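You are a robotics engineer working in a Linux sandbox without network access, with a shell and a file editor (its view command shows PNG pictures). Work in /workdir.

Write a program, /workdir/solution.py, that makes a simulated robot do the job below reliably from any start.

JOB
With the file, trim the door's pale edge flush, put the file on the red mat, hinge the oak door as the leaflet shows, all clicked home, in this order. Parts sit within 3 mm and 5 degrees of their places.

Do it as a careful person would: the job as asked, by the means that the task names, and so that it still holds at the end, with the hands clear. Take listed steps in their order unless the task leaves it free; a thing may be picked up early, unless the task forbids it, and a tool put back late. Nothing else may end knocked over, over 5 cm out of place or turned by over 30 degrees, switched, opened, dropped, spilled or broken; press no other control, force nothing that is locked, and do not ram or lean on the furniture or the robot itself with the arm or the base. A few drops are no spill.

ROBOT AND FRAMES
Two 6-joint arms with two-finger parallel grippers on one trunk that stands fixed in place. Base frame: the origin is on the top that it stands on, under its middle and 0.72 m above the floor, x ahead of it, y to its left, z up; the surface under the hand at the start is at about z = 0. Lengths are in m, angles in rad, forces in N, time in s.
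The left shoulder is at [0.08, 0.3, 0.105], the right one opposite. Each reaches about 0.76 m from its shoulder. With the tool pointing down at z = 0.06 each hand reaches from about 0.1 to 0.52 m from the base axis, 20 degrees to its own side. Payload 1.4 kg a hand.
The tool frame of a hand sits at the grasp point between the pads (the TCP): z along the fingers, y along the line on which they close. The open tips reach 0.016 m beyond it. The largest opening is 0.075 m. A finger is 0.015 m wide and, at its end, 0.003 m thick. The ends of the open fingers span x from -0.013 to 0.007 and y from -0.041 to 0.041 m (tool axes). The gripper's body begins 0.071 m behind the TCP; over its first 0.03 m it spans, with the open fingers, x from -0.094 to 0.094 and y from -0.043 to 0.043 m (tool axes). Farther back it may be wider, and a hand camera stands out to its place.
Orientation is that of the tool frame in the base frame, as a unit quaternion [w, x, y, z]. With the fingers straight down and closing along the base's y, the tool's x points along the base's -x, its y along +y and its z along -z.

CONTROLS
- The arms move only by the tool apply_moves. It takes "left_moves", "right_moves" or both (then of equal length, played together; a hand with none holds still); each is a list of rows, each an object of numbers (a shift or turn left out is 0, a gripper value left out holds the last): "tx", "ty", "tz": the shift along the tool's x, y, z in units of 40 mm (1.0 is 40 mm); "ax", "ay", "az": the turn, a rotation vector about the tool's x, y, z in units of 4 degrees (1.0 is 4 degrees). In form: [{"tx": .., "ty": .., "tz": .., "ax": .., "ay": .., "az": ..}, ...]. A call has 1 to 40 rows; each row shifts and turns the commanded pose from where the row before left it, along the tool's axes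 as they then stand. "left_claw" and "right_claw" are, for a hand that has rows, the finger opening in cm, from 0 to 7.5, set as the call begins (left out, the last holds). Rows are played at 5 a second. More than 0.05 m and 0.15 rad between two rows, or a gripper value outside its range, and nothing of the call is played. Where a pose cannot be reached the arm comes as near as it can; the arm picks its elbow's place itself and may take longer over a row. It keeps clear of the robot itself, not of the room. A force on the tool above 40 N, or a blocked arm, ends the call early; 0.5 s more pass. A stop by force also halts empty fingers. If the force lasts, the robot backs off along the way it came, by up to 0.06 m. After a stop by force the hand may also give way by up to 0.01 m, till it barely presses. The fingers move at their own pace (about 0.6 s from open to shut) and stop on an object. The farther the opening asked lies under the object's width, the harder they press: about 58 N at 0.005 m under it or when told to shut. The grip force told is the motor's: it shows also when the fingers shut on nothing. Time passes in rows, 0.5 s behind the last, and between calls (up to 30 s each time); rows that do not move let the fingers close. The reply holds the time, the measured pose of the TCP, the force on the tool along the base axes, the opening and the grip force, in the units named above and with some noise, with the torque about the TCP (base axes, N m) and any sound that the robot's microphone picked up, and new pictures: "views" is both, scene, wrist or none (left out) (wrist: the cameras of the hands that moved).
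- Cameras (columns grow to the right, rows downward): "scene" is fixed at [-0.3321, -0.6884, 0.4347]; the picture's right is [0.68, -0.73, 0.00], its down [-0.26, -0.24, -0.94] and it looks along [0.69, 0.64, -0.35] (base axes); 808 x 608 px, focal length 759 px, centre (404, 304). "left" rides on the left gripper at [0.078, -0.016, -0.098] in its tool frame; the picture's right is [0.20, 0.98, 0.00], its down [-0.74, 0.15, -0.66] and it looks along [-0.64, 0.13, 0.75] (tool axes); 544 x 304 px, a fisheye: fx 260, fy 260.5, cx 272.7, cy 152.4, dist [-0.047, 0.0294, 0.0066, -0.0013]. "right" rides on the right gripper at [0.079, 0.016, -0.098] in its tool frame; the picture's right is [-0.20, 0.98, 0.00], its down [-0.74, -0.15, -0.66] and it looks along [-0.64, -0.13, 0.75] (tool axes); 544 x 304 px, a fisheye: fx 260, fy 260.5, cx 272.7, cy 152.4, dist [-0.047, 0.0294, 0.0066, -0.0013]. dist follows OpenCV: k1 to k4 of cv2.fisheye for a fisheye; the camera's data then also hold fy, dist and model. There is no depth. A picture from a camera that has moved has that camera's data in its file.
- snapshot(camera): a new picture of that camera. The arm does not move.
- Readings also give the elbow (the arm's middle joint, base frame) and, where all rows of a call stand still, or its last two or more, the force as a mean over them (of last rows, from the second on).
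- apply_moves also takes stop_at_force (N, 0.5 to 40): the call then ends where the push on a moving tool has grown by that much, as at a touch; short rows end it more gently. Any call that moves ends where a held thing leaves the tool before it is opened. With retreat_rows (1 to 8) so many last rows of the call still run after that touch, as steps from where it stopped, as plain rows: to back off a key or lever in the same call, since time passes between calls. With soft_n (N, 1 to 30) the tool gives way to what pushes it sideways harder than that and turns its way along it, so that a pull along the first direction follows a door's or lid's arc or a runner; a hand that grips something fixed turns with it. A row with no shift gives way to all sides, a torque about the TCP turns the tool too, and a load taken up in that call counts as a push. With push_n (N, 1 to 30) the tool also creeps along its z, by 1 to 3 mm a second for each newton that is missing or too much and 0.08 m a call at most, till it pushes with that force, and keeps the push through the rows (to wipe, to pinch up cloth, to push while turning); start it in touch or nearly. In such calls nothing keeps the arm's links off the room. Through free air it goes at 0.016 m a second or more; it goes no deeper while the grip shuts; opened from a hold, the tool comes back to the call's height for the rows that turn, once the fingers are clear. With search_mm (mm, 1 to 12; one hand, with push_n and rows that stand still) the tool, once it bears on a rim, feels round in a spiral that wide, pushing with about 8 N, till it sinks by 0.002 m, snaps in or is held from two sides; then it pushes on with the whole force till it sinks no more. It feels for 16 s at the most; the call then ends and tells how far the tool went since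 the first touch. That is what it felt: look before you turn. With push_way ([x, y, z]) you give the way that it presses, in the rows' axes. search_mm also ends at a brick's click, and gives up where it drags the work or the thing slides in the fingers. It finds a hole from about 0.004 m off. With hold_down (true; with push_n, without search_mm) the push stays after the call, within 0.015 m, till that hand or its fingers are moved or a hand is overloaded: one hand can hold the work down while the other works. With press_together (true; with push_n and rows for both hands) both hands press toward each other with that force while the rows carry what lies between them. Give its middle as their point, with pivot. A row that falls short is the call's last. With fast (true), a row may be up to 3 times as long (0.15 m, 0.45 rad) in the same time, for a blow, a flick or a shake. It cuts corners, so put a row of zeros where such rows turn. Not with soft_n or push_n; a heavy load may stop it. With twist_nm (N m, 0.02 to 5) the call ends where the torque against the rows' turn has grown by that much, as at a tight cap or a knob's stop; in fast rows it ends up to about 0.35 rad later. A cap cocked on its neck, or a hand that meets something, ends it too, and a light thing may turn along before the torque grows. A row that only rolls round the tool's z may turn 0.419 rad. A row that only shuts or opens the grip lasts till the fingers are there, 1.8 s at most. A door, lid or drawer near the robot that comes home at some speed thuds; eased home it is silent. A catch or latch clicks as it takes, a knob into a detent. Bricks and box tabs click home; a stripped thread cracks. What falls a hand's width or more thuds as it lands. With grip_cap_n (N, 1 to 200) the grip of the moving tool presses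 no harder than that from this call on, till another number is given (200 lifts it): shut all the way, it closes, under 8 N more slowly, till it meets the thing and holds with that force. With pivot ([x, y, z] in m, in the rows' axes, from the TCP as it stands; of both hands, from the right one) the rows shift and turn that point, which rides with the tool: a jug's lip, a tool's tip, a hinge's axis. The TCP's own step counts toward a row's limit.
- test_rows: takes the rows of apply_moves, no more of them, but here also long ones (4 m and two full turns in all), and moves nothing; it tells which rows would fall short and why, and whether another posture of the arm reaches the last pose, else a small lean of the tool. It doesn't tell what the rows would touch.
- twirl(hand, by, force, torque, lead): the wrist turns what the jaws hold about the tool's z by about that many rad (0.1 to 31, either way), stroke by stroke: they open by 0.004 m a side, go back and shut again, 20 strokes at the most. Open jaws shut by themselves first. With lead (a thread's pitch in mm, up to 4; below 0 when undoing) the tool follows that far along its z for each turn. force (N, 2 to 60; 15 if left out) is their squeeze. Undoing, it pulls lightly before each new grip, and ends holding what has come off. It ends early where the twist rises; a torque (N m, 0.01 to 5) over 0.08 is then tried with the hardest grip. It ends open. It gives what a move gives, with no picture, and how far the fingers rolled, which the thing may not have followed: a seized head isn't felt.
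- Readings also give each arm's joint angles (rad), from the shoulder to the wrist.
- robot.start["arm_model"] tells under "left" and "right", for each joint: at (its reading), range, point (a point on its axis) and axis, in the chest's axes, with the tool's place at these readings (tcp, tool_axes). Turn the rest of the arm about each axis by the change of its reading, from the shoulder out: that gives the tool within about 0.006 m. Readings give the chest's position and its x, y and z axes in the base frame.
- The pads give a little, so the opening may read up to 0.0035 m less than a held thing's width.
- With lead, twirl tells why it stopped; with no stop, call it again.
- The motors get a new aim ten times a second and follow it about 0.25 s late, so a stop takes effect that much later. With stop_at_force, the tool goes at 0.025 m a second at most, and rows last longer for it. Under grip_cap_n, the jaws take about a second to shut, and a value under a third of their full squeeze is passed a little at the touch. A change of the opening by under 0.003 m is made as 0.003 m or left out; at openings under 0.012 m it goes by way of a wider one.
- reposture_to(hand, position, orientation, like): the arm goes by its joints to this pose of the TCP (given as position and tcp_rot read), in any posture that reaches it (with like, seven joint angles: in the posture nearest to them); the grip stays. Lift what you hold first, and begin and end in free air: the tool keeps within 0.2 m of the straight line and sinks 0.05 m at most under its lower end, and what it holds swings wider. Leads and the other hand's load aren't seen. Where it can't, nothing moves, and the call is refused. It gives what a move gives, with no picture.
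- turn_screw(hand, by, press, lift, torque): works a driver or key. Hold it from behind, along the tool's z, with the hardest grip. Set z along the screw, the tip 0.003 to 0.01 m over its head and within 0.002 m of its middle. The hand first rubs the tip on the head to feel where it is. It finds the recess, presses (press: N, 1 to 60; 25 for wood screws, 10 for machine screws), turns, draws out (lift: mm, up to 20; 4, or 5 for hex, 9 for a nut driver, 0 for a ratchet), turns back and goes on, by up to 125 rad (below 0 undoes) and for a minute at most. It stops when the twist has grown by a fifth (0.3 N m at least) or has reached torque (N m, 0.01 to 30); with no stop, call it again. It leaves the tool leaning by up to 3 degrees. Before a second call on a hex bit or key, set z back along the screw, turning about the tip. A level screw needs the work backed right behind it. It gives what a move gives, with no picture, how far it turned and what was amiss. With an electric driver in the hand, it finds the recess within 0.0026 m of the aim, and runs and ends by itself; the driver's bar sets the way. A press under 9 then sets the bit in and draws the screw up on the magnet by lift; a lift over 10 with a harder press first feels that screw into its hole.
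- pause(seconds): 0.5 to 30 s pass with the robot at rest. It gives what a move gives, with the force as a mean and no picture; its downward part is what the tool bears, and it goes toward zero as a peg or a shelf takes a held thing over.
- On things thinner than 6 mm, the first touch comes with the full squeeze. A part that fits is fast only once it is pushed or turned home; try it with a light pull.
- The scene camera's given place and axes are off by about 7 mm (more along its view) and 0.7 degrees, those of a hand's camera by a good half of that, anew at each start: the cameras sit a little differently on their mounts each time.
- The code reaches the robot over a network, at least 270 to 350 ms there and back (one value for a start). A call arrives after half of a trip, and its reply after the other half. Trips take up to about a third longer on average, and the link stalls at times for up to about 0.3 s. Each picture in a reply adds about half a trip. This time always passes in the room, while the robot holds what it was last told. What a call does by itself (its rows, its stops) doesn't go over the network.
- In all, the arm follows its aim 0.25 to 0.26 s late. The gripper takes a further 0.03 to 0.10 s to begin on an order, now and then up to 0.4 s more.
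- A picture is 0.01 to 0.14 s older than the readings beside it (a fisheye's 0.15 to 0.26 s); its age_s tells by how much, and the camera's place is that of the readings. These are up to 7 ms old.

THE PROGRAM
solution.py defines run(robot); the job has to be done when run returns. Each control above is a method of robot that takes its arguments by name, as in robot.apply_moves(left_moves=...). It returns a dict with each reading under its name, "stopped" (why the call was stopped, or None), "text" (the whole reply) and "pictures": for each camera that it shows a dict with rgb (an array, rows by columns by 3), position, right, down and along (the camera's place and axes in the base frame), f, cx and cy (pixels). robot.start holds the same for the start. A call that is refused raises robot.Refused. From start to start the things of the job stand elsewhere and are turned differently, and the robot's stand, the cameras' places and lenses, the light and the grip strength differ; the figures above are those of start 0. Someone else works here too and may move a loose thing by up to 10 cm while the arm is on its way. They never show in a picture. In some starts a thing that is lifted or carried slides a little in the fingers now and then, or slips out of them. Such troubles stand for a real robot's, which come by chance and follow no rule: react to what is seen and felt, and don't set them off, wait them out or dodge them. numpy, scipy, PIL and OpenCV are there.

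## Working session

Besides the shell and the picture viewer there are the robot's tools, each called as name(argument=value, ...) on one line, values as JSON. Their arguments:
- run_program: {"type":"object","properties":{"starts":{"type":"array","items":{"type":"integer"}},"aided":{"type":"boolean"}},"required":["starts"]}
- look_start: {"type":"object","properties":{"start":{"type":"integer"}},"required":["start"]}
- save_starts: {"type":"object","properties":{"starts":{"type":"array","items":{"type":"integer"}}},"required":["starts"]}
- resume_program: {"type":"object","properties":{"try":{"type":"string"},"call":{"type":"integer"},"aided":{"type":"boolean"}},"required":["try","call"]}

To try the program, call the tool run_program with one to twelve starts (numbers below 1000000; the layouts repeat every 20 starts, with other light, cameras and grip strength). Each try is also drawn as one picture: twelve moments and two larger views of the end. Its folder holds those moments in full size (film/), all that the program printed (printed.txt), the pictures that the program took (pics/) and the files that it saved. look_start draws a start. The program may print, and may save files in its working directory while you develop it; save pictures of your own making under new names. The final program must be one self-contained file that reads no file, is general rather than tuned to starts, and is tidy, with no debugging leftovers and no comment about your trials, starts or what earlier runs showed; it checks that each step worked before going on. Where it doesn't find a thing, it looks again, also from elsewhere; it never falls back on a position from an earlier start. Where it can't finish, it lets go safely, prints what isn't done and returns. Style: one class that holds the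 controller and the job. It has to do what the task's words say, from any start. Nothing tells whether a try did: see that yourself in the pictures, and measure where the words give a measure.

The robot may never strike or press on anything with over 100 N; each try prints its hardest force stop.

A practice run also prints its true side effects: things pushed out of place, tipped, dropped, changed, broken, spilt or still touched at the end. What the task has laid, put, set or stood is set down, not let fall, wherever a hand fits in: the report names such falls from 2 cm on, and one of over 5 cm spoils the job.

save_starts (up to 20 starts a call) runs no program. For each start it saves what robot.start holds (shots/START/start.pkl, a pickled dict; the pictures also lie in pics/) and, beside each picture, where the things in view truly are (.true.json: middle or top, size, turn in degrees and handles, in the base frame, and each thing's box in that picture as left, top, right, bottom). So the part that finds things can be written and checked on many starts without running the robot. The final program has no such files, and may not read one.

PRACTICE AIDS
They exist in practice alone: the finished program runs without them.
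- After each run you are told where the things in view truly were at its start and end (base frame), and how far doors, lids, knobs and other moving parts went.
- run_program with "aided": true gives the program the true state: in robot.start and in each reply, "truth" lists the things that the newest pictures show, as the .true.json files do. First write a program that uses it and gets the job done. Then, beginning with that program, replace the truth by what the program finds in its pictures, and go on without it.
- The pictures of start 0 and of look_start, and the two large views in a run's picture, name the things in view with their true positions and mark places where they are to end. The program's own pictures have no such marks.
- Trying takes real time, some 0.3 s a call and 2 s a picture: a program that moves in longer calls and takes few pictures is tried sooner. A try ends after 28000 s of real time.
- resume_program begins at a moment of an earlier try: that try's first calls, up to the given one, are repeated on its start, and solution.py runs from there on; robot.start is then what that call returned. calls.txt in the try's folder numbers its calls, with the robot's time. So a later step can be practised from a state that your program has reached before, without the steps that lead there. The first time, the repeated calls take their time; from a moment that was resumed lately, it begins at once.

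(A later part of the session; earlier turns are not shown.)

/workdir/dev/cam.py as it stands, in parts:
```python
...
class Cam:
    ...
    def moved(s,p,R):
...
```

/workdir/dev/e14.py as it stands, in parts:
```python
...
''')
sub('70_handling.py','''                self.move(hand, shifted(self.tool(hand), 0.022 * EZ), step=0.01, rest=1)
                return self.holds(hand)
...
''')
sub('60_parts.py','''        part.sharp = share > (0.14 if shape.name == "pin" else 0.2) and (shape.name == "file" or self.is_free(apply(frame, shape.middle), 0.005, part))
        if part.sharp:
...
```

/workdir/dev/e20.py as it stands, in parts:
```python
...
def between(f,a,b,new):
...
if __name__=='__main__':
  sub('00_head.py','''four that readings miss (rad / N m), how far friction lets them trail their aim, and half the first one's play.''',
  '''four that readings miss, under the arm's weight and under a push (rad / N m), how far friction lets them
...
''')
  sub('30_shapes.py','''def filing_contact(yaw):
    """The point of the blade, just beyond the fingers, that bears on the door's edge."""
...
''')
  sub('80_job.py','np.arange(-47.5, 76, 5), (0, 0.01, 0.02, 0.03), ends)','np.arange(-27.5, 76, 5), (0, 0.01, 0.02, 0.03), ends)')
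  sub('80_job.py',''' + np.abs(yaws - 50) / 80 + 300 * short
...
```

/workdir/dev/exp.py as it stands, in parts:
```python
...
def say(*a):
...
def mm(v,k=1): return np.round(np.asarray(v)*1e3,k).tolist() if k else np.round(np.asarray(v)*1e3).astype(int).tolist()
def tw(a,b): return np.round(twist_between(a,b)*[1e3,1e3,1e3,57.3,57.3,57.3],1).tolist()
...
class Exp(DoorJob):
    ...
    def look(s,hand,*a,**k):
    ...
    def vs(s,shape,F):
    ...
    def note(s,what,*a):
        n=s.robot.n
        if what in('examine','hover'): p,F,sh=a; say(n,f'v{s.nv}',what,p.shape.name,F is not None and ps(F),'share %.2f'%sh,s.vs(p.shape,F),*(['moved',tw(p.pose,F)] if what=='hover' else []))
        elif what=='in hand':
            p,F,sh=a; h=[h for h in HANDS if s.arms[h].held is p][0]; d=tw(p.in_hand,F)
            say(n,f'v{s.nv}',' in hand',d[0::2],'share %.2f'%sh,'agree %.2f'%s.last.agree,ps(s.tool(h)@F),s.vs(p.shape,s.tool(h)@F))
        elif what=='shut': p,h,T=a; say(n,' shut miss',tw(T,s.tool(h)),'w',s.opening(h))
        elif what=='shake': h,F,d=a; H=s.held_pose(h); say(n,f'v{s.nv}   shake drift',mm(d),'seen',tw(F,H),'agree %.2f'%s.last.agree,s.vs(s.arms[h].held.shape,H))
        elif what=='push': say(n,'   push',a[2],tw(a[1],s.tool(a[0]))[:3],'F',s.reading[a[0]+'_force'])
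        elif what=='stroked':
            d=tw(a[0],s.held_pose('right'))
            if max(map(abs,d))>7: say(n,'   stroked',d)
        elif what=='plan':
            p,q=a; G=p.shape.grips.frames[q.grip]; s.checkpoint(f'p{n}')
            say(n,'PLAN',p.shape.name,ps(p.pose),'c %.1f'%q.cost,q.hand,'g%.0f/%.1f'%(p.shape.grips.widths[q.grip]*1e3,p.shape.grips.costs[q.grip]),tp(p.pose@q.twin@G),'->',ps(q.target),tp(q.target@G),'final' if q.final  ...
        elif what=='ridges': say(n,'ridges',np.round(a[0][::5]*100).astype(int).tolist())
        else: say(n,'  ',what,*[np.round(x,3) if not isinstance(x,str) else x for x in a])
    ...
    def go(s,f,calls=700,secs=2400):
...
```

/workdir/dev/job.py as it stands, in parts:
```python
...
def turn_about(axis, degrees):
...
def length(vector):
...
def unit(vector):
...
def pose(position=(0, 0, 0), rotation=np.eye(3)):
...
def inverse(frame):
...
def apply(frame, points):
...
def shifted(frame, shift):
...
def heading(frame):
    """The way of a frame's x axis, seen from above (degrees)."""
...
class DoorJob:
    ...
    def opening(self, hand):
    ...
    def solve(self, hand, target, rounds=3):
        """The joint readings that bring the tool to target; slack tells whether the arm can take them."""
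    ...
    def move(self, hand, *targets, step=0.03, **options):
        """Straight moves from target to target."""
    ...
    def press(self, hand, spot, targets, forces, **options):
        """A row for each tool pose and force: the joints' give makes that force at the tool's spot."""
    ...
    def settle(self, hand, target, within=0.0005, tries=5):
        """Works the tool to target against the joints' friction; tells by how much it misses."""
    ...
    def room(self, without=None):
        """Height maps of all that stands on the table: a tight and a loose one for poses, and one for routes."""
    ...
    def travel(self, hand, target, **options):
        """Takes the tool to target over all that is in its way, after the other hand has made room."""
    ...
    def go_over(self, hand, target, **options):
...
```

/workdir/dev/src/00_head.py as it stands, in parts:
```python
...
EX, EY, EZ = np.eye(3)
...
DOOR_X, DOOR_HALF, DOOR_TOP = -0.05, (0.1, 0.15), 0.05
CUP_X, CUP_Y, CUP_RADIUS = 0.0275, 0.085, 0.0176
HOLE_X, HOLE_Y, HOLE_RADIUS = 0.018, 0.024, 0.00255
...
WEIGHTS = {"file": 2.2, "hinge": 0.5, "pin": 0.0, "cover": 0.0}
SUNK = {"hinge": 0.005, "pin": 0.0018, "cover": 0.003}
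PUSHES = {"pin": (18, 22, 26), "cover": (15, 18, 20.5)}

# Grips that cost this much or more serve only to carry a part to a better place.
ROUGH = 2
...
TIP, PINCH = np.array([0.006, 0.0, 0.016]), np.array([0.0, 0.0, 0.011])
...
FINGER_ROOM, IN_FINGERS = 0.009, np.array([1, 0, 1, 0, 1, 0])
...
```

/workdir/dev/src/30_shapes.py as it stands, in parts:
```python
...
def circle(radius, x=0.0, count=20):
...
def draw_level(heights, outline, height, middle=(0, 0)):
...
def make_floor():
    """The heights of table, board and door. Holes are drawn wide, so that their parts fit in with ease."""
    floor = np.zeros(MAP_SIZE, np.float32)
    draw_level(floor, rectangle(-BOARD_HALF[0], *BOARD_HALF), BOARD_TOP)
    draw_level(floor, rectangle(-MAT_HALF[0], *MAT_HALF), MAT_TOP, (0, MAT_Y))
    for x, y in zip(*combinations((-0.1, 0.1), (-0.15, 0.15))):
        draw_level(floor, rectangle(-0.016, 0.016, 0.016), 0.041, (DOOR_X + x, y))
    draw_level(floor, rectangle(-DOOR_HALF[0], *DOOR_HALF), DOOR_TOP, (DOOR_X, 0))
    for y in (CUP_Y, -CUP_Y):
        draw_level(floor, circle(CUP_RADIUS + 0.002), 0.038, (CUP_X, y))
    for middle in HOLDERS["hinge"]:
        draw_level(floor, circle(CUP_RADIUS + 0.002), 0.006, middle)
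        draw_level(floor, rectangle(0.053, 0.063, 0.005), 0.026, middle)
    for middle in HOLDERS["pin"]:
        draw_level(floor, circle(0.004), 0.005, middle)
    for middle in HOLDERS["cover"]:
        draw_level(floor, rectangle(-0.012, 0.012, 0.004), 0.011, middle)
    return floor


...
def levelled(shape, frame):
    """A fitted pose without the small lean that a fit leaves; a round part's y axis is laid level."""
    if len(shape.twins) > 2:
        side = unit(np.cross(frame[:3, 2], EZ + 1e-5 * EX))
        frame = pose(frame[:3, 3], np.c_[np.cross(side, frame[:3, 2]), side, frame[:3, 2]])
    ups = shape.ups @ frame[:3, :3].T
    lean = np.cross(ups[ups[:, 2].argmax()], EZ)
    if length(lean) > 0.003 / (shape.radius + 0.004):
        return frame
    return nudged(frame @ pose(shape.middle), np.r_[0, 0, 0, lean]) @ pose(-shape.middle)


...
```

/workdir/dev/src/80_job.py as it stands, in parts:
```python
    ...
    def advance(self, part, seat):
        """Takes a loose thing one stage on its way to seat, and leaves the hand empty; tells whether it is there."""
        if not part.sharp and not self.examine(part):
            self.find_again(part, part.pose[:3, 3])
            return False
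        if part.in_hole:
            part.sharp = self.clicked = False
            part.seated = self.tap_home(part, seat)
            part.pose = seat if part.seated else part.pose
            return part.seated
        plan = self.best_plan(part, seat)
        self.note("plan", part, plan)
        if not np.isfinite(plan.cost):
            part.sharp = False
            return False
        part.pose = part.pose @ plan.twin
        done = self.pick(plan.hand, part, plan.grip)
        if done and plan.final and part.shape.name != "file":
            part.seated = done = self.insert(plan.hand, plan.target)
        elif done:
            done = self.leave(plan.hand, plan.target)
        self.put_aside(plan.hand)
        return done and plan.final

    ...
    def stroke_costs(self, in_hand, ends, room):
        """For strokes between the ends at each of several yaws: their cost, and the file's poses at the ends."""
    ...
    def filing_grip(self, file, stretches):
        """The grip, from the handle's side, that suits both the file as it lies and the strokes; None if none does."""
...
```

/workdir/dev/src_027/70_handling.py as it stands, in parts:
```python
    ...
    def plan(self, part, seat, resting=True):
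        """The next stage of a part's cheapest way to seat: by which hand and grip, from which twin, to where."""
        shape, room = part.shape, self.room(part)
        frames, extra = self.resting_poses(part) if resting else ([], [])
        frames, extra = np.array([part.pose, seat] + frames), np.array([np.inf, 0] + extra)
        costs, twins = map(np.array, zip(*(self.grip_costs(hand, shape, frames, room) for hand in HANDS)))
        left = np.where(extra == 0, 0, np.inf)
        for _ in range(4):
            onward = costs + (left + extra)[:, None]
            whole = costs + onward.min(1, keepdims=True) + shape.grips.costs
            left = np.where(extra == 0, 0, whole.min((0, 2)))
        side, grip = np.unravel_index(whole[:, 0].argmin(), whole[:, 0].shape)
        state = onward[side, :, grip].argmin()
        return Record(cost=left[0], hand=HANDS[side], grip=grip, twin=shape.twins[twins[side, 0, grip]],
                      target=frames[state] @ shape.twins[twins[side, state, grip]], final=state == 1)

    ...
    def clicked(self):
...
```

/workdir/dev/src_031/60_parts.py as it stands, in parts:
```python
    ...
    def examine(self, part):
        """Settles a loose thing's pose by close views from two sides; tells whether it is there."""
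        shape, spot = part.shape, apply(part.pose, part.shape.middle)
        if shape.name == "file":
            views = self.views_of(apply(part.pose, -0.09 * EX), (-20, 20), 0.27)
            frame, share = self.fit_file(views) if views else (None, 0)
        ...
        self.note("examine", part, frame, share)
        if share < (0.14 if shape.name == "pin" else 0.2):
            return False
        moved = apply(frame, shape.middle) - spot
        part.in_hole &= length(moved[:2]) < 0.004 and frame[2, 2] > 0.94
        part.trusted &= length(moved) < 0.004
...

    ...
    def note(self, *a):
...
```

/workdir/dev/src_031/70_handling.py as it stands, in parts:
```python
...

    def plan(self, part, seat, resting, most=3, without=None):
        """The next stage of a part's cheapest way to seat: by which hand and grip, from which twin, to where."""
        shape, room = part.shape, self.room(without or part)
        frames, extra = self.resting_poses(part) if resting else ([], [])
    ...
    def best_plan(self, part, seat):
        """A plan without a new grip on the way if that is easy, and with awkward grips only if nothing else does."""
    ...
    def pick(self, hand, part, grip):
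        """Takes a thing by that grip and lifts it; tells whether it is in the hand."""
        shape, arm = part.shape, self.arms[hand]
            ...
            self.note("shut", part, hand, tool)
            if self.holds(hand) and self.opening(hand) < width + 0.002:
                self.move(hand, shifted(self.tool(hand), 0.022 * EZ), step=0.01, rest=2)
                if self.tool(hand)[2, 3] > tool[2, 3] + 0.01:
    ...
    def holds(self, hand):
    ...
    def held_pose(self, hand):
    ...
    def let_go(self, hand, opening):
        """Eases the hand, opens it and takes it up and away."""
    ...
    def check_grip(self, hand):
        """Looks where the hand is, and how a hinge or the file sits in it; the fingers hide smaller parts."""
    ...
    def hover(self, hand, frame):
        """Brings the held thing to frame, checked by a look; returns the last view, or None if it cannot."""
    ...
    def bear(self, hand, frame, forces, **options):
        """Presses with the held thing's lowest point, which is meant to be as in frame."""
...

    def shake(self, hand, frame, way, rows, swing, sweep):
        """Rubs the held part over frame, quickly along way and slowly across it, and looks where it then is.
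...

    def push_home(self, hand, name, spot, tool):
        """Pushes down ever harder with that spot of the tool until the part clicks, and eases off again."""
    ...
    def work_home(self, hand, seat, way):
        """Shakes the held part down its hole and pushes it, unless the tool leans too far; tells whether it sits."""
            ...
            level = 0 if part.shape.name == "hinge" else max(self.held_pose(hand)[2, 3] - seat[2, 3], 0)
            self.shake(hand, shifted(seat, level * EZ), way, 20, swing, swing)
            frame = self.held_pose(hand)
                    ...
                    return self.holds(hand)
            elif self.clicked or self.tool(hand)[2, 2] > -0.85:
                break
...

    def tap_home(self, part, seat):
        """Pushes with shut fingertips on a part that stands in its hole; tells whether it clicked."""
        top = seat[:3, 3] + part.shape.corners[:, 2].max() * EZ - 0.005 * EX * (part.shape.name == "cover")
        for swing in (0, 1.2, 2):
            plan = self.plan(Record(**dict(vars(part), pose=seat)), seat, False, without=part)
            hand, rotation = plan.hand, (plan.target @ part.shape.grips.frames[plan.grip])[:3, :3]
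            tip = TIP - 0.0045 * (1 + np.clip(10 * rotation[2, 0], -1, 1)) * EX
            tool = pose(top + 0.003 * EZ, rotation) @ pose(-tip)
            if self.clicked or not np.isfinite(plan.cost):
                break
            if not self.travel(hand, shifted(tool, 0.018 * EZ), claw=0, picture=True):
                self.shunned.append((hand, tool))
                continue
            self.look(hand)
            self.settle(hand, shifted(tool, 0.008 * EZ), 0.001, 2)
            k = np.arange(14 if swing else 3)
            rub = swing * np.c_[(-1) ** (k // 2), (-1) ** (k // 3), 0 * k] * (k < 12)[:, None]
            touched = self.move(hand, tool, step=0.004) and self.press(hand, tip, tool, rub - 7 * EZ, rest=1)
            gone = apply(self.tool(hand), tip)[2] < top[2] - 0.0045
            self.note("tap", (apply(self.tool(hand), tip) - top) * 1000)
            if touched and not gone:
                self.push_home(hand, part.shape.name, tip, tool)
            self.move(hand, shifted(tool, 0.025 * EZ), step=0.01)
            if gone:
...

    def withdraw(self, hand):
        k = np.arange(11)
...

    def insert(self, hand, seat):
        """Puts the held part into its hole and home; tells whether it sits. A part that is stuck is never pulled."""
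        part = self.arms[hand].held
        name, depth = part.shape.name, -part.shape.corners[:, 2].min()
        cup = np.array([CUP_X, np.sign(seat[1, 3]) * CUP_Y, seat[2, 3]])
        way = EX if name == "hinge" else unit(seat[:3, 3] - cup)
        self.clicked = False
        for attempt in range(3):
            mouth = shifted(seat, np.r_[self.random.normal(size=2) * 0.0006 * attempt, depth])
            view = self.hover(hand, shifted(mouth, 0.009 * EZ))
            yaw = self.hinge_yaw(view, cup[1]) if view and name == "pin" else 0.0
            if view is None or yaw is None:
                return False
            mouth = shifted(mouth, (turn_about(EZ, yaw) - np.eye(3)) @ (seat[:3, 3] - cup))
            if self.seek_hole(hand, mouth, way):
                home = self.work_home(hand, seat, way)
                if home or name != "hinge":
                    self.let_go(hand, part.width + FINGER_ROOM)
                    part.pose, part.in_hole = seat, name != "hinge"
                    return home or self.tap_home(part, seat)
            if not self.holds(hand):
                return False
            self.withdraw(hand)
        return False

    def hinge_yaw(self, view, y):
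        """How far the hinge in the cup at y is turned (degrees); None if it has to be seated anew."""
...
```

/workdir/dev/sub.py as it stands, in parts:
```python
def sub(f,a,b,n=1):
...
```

```bash
cd /workdir/dev; export OMP_NUM_THREADS=1; cat > e21.py <<'E'
from e20 import *
between('70_handling.py','    def shake(','    def push_home','''    def rub(self, hand, frame, way, reach, lines=(0, 0), slack=0.0):
        """Three strokes of the held part, to reach along way from frame and back, which go across from line to line.

        Slack is how much farther the arm has to aim than the part is to go. Returns the part's offset from frame.
        """
        axes, sides = np.array([way, np.cross(EZ, way), EZ]), np.repeat((1, -1, 1), 4)
        path = np.c_[sides * (reach * np.tile((-0.3, 0.4, 1, 1), 3) + slack), np.linspace(*lines, 12), 0 * sides]
        self.bear(hand, shifted(frame, path @ axes), np.outer(1.5 * sides, way) - 4.5 * EZ)
        return self.held_pose(hand)[:3, 3] - frame[:3, 3]

    def correct_grip(self, hand, error):
        """Takes it that the held part is not where it seems to be, but error short of that."""
        self.arms[hand].held.in_hand = inverse(self.tool(hand)) @ shifted(self.held_pose(hand), -error)

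    def seek_hole(self, hand, mouth, way):
        """Feels for the hole with the held part, whose pose at the hole's mouth is given; tells whether it sank in.

        A pin is first set down beside its hole, which shows how far it stands out of the fingers.
        """
        part, across = self.arms[hand].held, np.cross(EZ, way)
        start = shifted(mouth, -0.004 * way * (part.shape.name == "pin"))
        if not self.move(hand, shifted(start, -0.001 * EZ) @ inverse(part.in_hand), step=0.006):
            return False
        if part.shape.name == "pin":
            self.bear(hand, start, np.outer((3, 5.5), -EZ), rest=1, picture=True)
            self.look(hand)
            self.note("touch", hand, start)
            self.correct_grip(hand, (self.held_pose(hand)[:3, 3] - start[:3, 3]) * EZ)
        lead, slack, lines = np.zeros(3), 0.0, np.array([-0.6, 0.6, 1.8, -0.6, -1.8, -3, 0, 2, 3.2, 4.4, 0, -3, -4.4]) / 1000
        for count, (line, next_line) in enumerate(zip(lines, lines[1:])):
            side, reach = (-1) ** count, min(0.002 + 0.001 * count, 0.004)
            miss = self.rub(hand, shifted(mouth, lead), side * way, reach, (side * line, side * next_line), slack) + lead
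            self.note("rub", hand, mouth, way, (side * reach, next_line), slack, lead)
            if self.clicked or not self.holds(hand) or length(miss[:2]) > 0.011:
                return self.clicked
            if miss[2] < -SUNK[part.shape.name]:
                back = self.rub(hand, shifted(mouth, miss), -side * way, 0.002)
                self.note("back", back * 1000)
                self.correct_grip(hand, (miss + back / 2) * (1, 1, 0))
                return self.clicked or length(back[:2]) < 0.0045 and length((miss + back / 2)[:2]) < 0.0065
            error = (miss - side * reach * way - next_line * across) * (1, 1, 0)
            slack = np.clip(slack - 0.4 * side * error @ way, -0.002, 0.005)
            lead = np.clip(lead - 0.6 * error + 0.25 * (error @ way) * way, -0.006, 0.006)
        return False

    def shake(self, hand, frame, way, force):
        """Shakes the held part about frame, quickly along way and slowly across it, and looks where it then is."""
        k = np.arange(21)
        quick = force * (-1) ** (k // 2) * np.clip(np.minimum((k - 1) / 4, (20 - k) / 5), 0, 1)
        slow, down = force * np.sin(np.pi * k / 10), np.interp(k, (14, 20), (4.5, 7))
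        self.bear(hand, frame, np.c_[quick, slow, down] @ np.array([way, np.cross(EZ, way), -EZ]), rest=1, picture=True)
        drift = self.held_pose(hand)[:3, 3] - frame[:3, 3]
        self.check_grip(hand)
        self.note("shake", hand, frame, drift)

''')
sub('70_handling.py','self.shake(hand, shifted(seat, level * EZ), way, 20, swing, swing)','self.shake(hand, shifted(seat, level * EZ), way, swing)')
sub('70_handling.py','self.tool(hand)[2, 2] > -0.85','self.tool(hand)[2, 2] > UPRIGHT')
sub('00_head.py','''# Grips that cost''','''# The part that is held is pushed home only if the upward part of the tool's axis is below this.
UPRIGHT = -0.85

# Grips that cost''')
sub('00_head.py','"pin": 0.0018','"pin": 0.0022')
between('70_handling.py','    def tap_home','    def withdraw','''    def tap_home(self, part, seat):
        """Pushes with shut fingertips on a part that stands in its hole; tells whether it clicked."""
        top = seat[:3, 3] + part.shape.corners[:, 2].max() * EZ - 0.005 * EX * (part.shape.name == "cover")
        plan = self.plan(part, seat, False)
        hand, rotation = plan.hand, (plan.target @ part.shape.grips.frames[plan.grip])[:3, :3]
        tip = TIP - 0.0045 * (1 + np.clip(10 * rotation[2, 0], -1, 1)) * EX
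        tool = pose(top + 0.004 * EZ, rotation) @ pose(-tip)
        for swing in (0.8, 1.6):
            if self.clicked or not np.isfinite(plan.cost) or not self.travel(hand, shifted(tool, 0.018 * EZ), claw=0, picture=True):
                break
            self.look(hand)
            self.settle(hand, shifted(tool, 0.008 * EZ), 0.001, 2)
            k = np.arange(14)
            rub = swing * np.c_[(-1) ** (k // 2), (-1) ** (k // 3), 0 * k] * (k < 12)[:, None]
            touched = self.move(hand, tool, step=0.004) and self.press(hand, tip, tool, rub - 7 * EZ, rest=1)
            miss = apply(self.tool(hand), tip) - top
            self.note("tap", miss * 1000)
            if touched and length(miss[:2]) < 0.005 and miss[2] > -0.003:
                self.push_home(hand, part.shape.name, tip, tool)
            self.move(hand, shifted(tool, 0.025 * EZ), step=0.01)
        return self.clicked

''')
between('70_handling.py','    def insert(','    def hinge_yaw','''    def insert(self, hand, seat):
        """Puts the held part into its hole and home; tells whether it sits. A part that is stuck is never pulled."""
        part = self.arms[hand].held
        name, again, self.clicked = part.shape.name, part.in_hole, False
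        cup = np.array([CUP_X, np.sign(seat[1, 3]) * CUP_Y, seat[2, 3]])
        way = EX if name == "hinge" else unit(seat[:3, 3] - cup)
        for _ in range(3):
            if not again:
                mouth = shifted(seat, -part.shape.corners[:, 2].min() * EZ)
                view = self.hover(hand, shifted(mouth, 0.009 * EZ))
                yaw = self.hinge_yaw(view, cup[1]) if view and name == "pin" else 0.0
                if view is None or yaw is None:
                    return False
                mouth = shifted(mouth, (turn_about(EZ, yaw) - np.eye(3)) @ (seat[:3, 3] - cup))
            if again or self.seek_hole(hand, mouth, way):
                home, upright = self.work_home(hand, seat, way), self.tool(hand)[2, 2] < UPRIGHT
                if home or name != "hinge":
                    self.let_go(hand, part.width + FINGER_ROOM)
                    part.pose, part.in_hole = seat, name != "hinge"
                    return home or (upright or again) and self.tap_home(part, seat)
            if not self.holds(hand):
                return False
            self.withdraw(hand)
        return False

''')
sub('70_handling.py','''            if self.holds(hand) and self.opening(hand) < width + 0.002:
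''','''            part.in_hole &= self.holds(hand) and self.opening(hand) < width + 0.002
            if part.in_hole:
                return True
            if self.holds(hand) and self.opening(hand) < width + 0.002:
''')
sub('70_handling.py','"""Takes a thing by that grip and lifts it; tells whether it is in the hand."""','"""Takes a thing by that grip and, unless it stands in its hole, lifts it; tells whether it is in the hand."""')
sub('70_handling.py','def plan(self, part, seat, resting, most=3, without=None):','def plan(self, part, seat, resting, most=3):')
sub('70_handling.py','self.room(without or part)','self.room(part)')
between('80_job.py','        if part.in_hole:\n','        self.note("plan"','''        if part.in_hole:
            height, part.pose = np.clip(part.pose[2, 3] - seat[2, 3], 0.003, 0.008), seat
            plan = self.plan(part, seat, False)
            part.pose, plan.twin = shifted(plan.target, height * EZ), np.eye(4)
        else:
            plan = self.best_plan(part, seat)
''')
sub('60_parts.py','''        if share < (0.14 if shape.name == "pin" else 0.2):
            return False
''','''        if share < (0.14 if shape.name == "pin" else 0.2):
            return part.in_hole
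''')
sub('60_parts.py','length(moved[:2]) < 0.004 and frame[2, 2] > 0.94','length(moved[:2]) < 0.004 and frame[2, 2] > 0.985')
sub('30_shapes.py','''        draw_level(floor, circle(CUP_RADIUS + 0.002), 0.038, (CUP_X, y))
''','''        draw_level(floor, circle(CUP_RADIUS + 0.002), 0.038, (CUP_X, y))
        for side in (HOLE_Y, -HOLE_Y):
            draw_level(floor, circle(0.004), 0.041, (HOLE_X, y + side))
''')
sub('30_shapes.py','''    lean = np.cross(ups[ups[:, 2].argmax()], EZ)
    if length(lean) > 0.003 / (shape.radius + 0.004):''','''    lean, rolls = np.cross(ups[ups[:, 2].argmax()], EZ), len(shape.twins) > 2 and abs(frame[2, 2]) < 0.5
    if length(lean) > 0.003 * (1 + rolls) / (shape.radius + 0.004):''')
E
python e21.py; sh build.sh
python - <<'E'
s=open('exp.py').read()
s=s.replace("""        elif what=='stroked':
            d=tw(a[0],s.held_pose('right'))
            if max(map(abs,d))>7: say(n,'   stroked',d)""","""        elif what=='stroked': say(n,'   stroked',tw(a[0],s.held_pose('right')),'pull %.1f'%a[1])
        elif what=='touch': H=s.held_pose(a[0]); say(n,f'v{s.nv}   touch',tw(a[1],H)[:3],'agree %.2f'%s.last.agree,s.vs(s.arms[a[0]].held.shape,H))
        elif what=='rub':
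            h,F,w,goal,sl,ld=a; B=np.array([w,np.cross(EZ,w),EZ]); H=s.held_pose(h); S=s.arms[h].held.shape
            T=[t['centre']-s.origin-apply(F,S.middle) for t in s.robot.last.get('truth') or [] if t['name'].endswith(S.name)]
            say(n,'   rub goal',mm(goal),'at',mm(B@(H-F)[:3,3]),'true',T and mm(B@min(T,key=length),0),'slack',mm(sl),'lead',mm(B[:2]@ld))""")
open('exp.py','w').write(s)
E
cat > t86.py <<'E'
from tv import *
j=Exp(Record(start=start(6),Refused=Exception),resume='/workdir/runs/023_start26/ck_trim.pkl')
f=j.shapes['file']
bounds = np.linspace(-DOOR_HALF[1], DOOR_HALF[1], 7)
st = [(first - 0.005, last + 0.005) for first, last in zip(bounds, bounds[1:])]
rest=j.file_place; arm=j.arms['right']; Q=[None]
j.read_joints=lambda h:Q[0]; j.opening=lambda h:.023
def follow(h,path,step,**k): Q[0]=path[-1]; j.n=len(path); return True
j.follow=follow; j.astray=lambda h:0
for bx,by in ((.319,.08),(.369,.13),(.319,-.02),(.369,-.07),(.369,-.02),(.369,.03),(.369,.08)):
    j.board=pose((bx,by,0)); arm.errors[:2]=0; arm.held=None
    p=Record(shape=f,pose=rest,sharp=True,seated=False,in_hand=None); j.parts=[p]; room=j.room(p)
    g=j.filing_grip(p,st); G=f.grips.frames[g]; p.in_hand=inverse(G); arm.held=p; out=[]
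    home=shifted(rest,.022*EZ)@G; last=home
    for e in st:
        c,F=j.stroke_costs(inverse(G),e,room); T=shifted(F[c.argmin(),0],.015*EZ)@G; r=''
        for a,b in ((last,T),(home,T),(T,home)):
            Q[0]=j.solve('right',a); r+=' %d'%j.n if j.go_over('right',b) else ' X'
        last=T; out.append('%d(%.1f)'%(heading(F[c.argmin(),0]),c.min())+r)
    print(bx,by,g,out)
E
python t86.py
```

```text
0.319 0.08 41 ['42(1.7) 17 17 17', '52(2.8) 5 17 17', '62(3.9) 5 18 18', '-12(3.4) 32 29 29', '27(1.7) 12 19 19', '52(3.9) 9 20 20']
0.369 0.13 38 ['47(1.7) 14 14 14', '47(2.2) 5 15 15', '47(2.2) 5 16 16', '47(2.2) 6 16 16', '47(2.3) 7 17 17', '57(3.1) 7 20 20']
0.319 -0.02 40 ['2(2.2) 34 34 34', '22(1.5) 6 24 24', '42(2.5) 7 24 24', '57(2.9) 6 24 24', '62(4.1) 5 25 25', '62(4.1) 5 25 25']
0.369 -0.07 40 ['-17(2.7) 29 29 29', '2(2.0) 6 26 26', '22(1.4) 6 23 23', '22(1.4) 5 24 24', '22(1.5) 5 25 25', '22(1.5) 5 26 26']
0.369 -0.02 40 ['2(2.0) 24 24 24', '22(1.4) 6 20 20', '22(1.4) 5 22 22', '22(1.5) 5 23 23', '22(1.5) 5 24 24', '22(1.5) 6 24 24']
0.369 0.03 40 ['22(1.4) 18 18 18', '22(1.4) 5 19 19', '22(1.5) 5 20 20', '22(1.5) 5 21 21', '22(1.6) 6 22 22', '22(1.7) 7 22 22']
0.369 0.08 39 ['47(1.6) 15 15 15', '17(1.8) 12 19 19', '17(1.9) 5 20 20', '17(1.9) 6 21 21', '17(2.1) 7 21 21', '47(2.4) 10 19 19']
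```

```bash
cd /workdir; wc -l dev/src/*.py; cat dev/full.py; cat dev/split.py; cat dev/exp.py
```

```text
    90 dev/src/00_head.py
   115 dev/src/10_geometry.py
   163 dev/src/20_pictures.py
   373 dev/src/30_shapes.py
   132 dev/src/40_arms.py
    95 dev/src/45_moves.py
   133 dev/src/47_room.py
   135 dev/src/50_sight.py
   144 dev/src/60_parts.py
   300 dev/src/70_handling.py
   198 dev/src/80_job.py
  1878 total
import sys, os; sys.path.insert(0,'/workdir/dev')
from exp import *
class E(Exp):
    def work_home(s,hand,seat,way):
        ok=super().work_home(hand,seat,way); p=s.arms[hand].held
        if ok and p.shape.name=='hinge' and s.num in (162,163):
            T=pose(s.held_pose(hand)[:3,3],seat[:3,:3])@inverse(p.in_hand)
            for f in (16,22,28):
                s.press(hand,p.in_hand[:3,3],T,np.outer((f-6,f-3,f),-EZ),rest=3); say('   hinge push',f,s.clicked,s.reading[hand+'_force'])
            s.press(hand,p.in_hand[:3,3],T,np.outer((18,12,7,3),-EZ),rest=1)
        return ok
def run(robot):
    j=E(robot); j.go(j.run,900,3000)
import sys, os; sys.path.insert(0,'/workdir/dev')
from exp import *
def run(robot):
    j=Exp(robot)
    def hinge():
        j.get_bearings(); j.search(list(HOLDERS), NEAR_SPOTS, (0,)); j.find(list(HOLDERS)); say('found',j.clock())
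        return j.hinge_door()
    def trim():
        j.get_bearings(); return j.trim_edge()
    j.go(trim if j.num>=140 else hinge,700,2600)
import os, time, glob
from util import *
class Cap(Exception): pass
class Spy:
    """counts calls, keeps replies"""
    def __init__(s,robot,n=0): s.n0=n; s.cap=10**9; s.t0=time.time(); s.wait=0; s.tcap=10**9; s.r=robot; s.start=robot.start; s.Refused=robot.Refused; s.n=n; s.job=None; s.last=robot.start; s.truth=robot.start.get('truth') or []
    def __getattr__(s,name):
        f=getattr(s.r,name)
        def g(**k):
            if s.n-s.n0>=s.cap or time.time()-s.t0>s.tcap: raise Cap()
            t=time.time(); o=f(**k); s.wait+=time.time()-t; s.n+=1; s.last=o
            with open('log.pkl','ab') as F: pickle.dump((s.n,name,k,{a:b for a,b in o.items() if a!='pictures'}),F)
            if 'truth' in o and o.get('pictures'): s.truth=o['truth']
            odd=[l[:170] for l in o['text'].split('\n') if 'heard' in l or 'out of reach' in l]
            if o.get('stopped') or odd: say(s.n,'!!',(o.get('stopped') or '')[:170],*odd)
            return o
        return g
def say(*a):
    with open('trace.txt','a') as F: print(*a,file=F)
def mm(v,k=1): return np.round(np.asarray(v)*1e3,k).tolist() if k else np.round(np.asarray(v)*1e3).astype(int).tolist()
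def tw(a,b): return np.round(twist_between(a,b)*[1e3,1e3,1e3,57.3,57.3,57.3],1).tolist()
def tilt(F): return np.degrees(np.arccos(np.clip(F[2,2],-1,1)))
def tp(T): return 'y%.0f p%.0f s%.0f'%(np.degrees(np.arctan2(-T[0,1],T[1,1])),np.degrees(np.arcsin(-T[2,0])),np.degrees(np.arcsin(T[2,1])))
def ps(F): return '%s t%.0f h%.0f'%(mm(F[:3,3],0),tilt(F),heading(F))
class Exp(DoorJob):
    def __init__(s,robot,resume=None):
        if resume:
            s.__dict__.update(load(resume)); n=s.robot; s.robot=Spy(robot,n[0]); s.robot.start=n[1]; s.nv=1000; s.reading=robot.start
            s.shapes,s.floor,s.gripper=make_shapes(),make_floor(),make_gripper()
            for p in s.parts: p.shape=s.shapes[p.shape.name]; p.in_hole=getattr(p,"in_hole",False)
            s.clicked=False; s.file_place=laid_file(s.shapes["file"],(0,MAT_Y,0),30.,s.floor)
            for a in s.arms.values(): a.side=getattr(a,'side',None)
        else:
            super().__init__(Spy(robot)); s.nv=0
            s.num=int(os.getcwd().split('start')[1].split('_')[0]); s.origin=true_board(s.num)
    def checkpoint(s,name):
        d=dict(s.__dict__); d['robot']=(s.robot.n,s.robot.start)
        for k in ('shapes','floor','gripper'): d.pop(k)
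        pickle.dump(d,open(f'ck_{name}.pkl','wb')); (name[0]!='p') and say('checkpoint',name,'call',s.robot.n,s.clock())
    def look(s,hand,*a,**k):
        v=super().look(hand,*a,**k); s.nv+=1
        d=Record(**{k:x for k,x in vars(v).items() if k not in('smooth','blocked','gripper')}); d.truth=s.robot.truth; d.origin=s.origin; d.opening=s.opening(hand); d.call=s.robot.n
        d.mount=s.mount(hand); h=s.arms[hand].held; d.held=h and (h.shape.name,h.in_hand); d.parts=[(p.shape.name,p.pose,p.seated) for p in s.parts if p is not h]
        pickle.dump(d,open(f'v{s.nv:03d}.pkl','wb')); s.last=v
        if v.agree<.6 or length(v.twist[:3])>.003 and s.nv>8 and not np.any(s.arms[hand].strain): say(s.robot.n,f'   look v{s.nv} agree {v.agree:.2f} twist',mm(v.twist[:3]))
        return v
    def vs(s,shape,F):
        L=[t for t in s.robot.truth if t['name'].split()[-1]==shape.name and 'goal' not in t['name']]
        if not L or F is None: return 'no truth'
        c=apply(F,shape.corners); c=(c.min(0)+c.max(0))/2 if 0 else apply(F,shape.middle)
        t=min(L,key=lambda t:length(np.array(t['centre'])-s.origin-c))
        return 'err %s t%s y%s'%(mm(c+s.origin-t['centre']),t['tilt'],t['yaw'])
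    def note(s,what,*a):
        n=s.robot.n
        if what in('examine','hover'): p,F,sh=a; say(n,f'v{s.nv}',what,p.shape.name,F is not None and ps(F),'share %.2f'%sh,s.vs(p.shape,F),*(['moved',tw(p.pose,F)] if what=='hover' else []))
        elif what=='in hand':
            p,F,sh=a; h=[h for h in HANDS if s.arms[h].held is p][0]; d=tw(p.in_hand,F)
            say(n,f'v{s.nv}',' in hand',d[0::2],'share %.2f'%sh,'agree %.2f'%s.last.agree,ps(s.tool(h)@F),s.vs(p.shape,s.tool(h)@F))
        elif what=='shut': p,h,T=a; say(n,' shut miss',tw(T,s.tool(h)),'w',s.opening(h))
        elif what=='shake': h,F,d=a; H=s.held_pose(h); say(n,f'v{s.nv}   shake drift',mm(d),'seen',tw(F,H),'agree %.2f'%s.last.agree,s.vs(s.arms[h].held.shape,H))
        elif what=='push': say(n,'   push',a[2],tw(a[1],s.tool(a[0]))[:3],'F',s.reading[a[0]+'_force'])
        elif what=='stroked': say(n,'   stroked',tw(a[0],s.held_pose('right')),'pull %.1f'%a[1])
        elif what=='touch': H=s.held_pose(a[0]); say(n,f'v{s.nv}   touch',tw(a[1],H)[:3],'agree %.2f'%s.last.agree,s.vs(s.arms[a[0]].held.shape,H))
        elif what=='rub':
            h,F,w,goal,sl,ld=a; B=np.array([w,np.cross(EZ,w),EZ]); H=s.held_pose(h); S=s.arms[h].held.shape
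            T=[t['centre']-s.origin-apply(F,S.middle) for t in s.robot.last.get('truth') or [] if t['name'].endswith(S.name)]
            say(n,'   rub goal',mm(goal),'at',mm(B@(H-F)[:3,3]),'true',T and mm(B@min(T,key=length),0),'slack',mm(sl),'lead',mm(B[:2]@ld))
        elif what=='plan':
            p,q=a; G=p.shape.grips.frames[q.grip]; s.checkpoint(f'p{n}')
            say(n,'PLAN',p.shape.name,ps(p.pose),'c %.1f'%q.cost,q.hand,'g%.0f/%.1f'%(p.shape.grips.widths[q.grip]*1e3,p.shape.grips.costs[q.grip]),tp(p.pose@q.twin@G),'->',ps(q.target),tp(q.target@G),'final' if q.final else 'stage')
        elif what=='ridges': say(n,'ridges',np.round(a[0][::5]*100).astype(int).tolist())
        else: say(n,'  ',what,*[np.round(x,3) if not isinstance(x,str) else x for x in a])
    def trim_edge(s):
        s.checkpoint('trim'); return super().trim_edge()
    def hinge_door(s):
        s.checkpoint('hinge'); return super().hinge_door()

    def clock(s): return 'real %.0f wait %.0f cpu %.0f'%(time.time()-s.robot.t0,s.robot.wait,time.process_time())
    def go(s,f,calls=700,secs=2400):
        import cProfile,traceback
        s.robot.cap,s.robot.tcap=calls,secs; pr=cProfile.Profile(time.process_time)
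        try: say('RESULT',pr.runcall(f))
        except Cap: say('CAPPED')
        except Exception: say(traceback.format_exc())
        pr.dump_stats('prof'); say('end call',s.robot.n,s.clock()); print(*open('trace.txt').readlines()[-2:])
```

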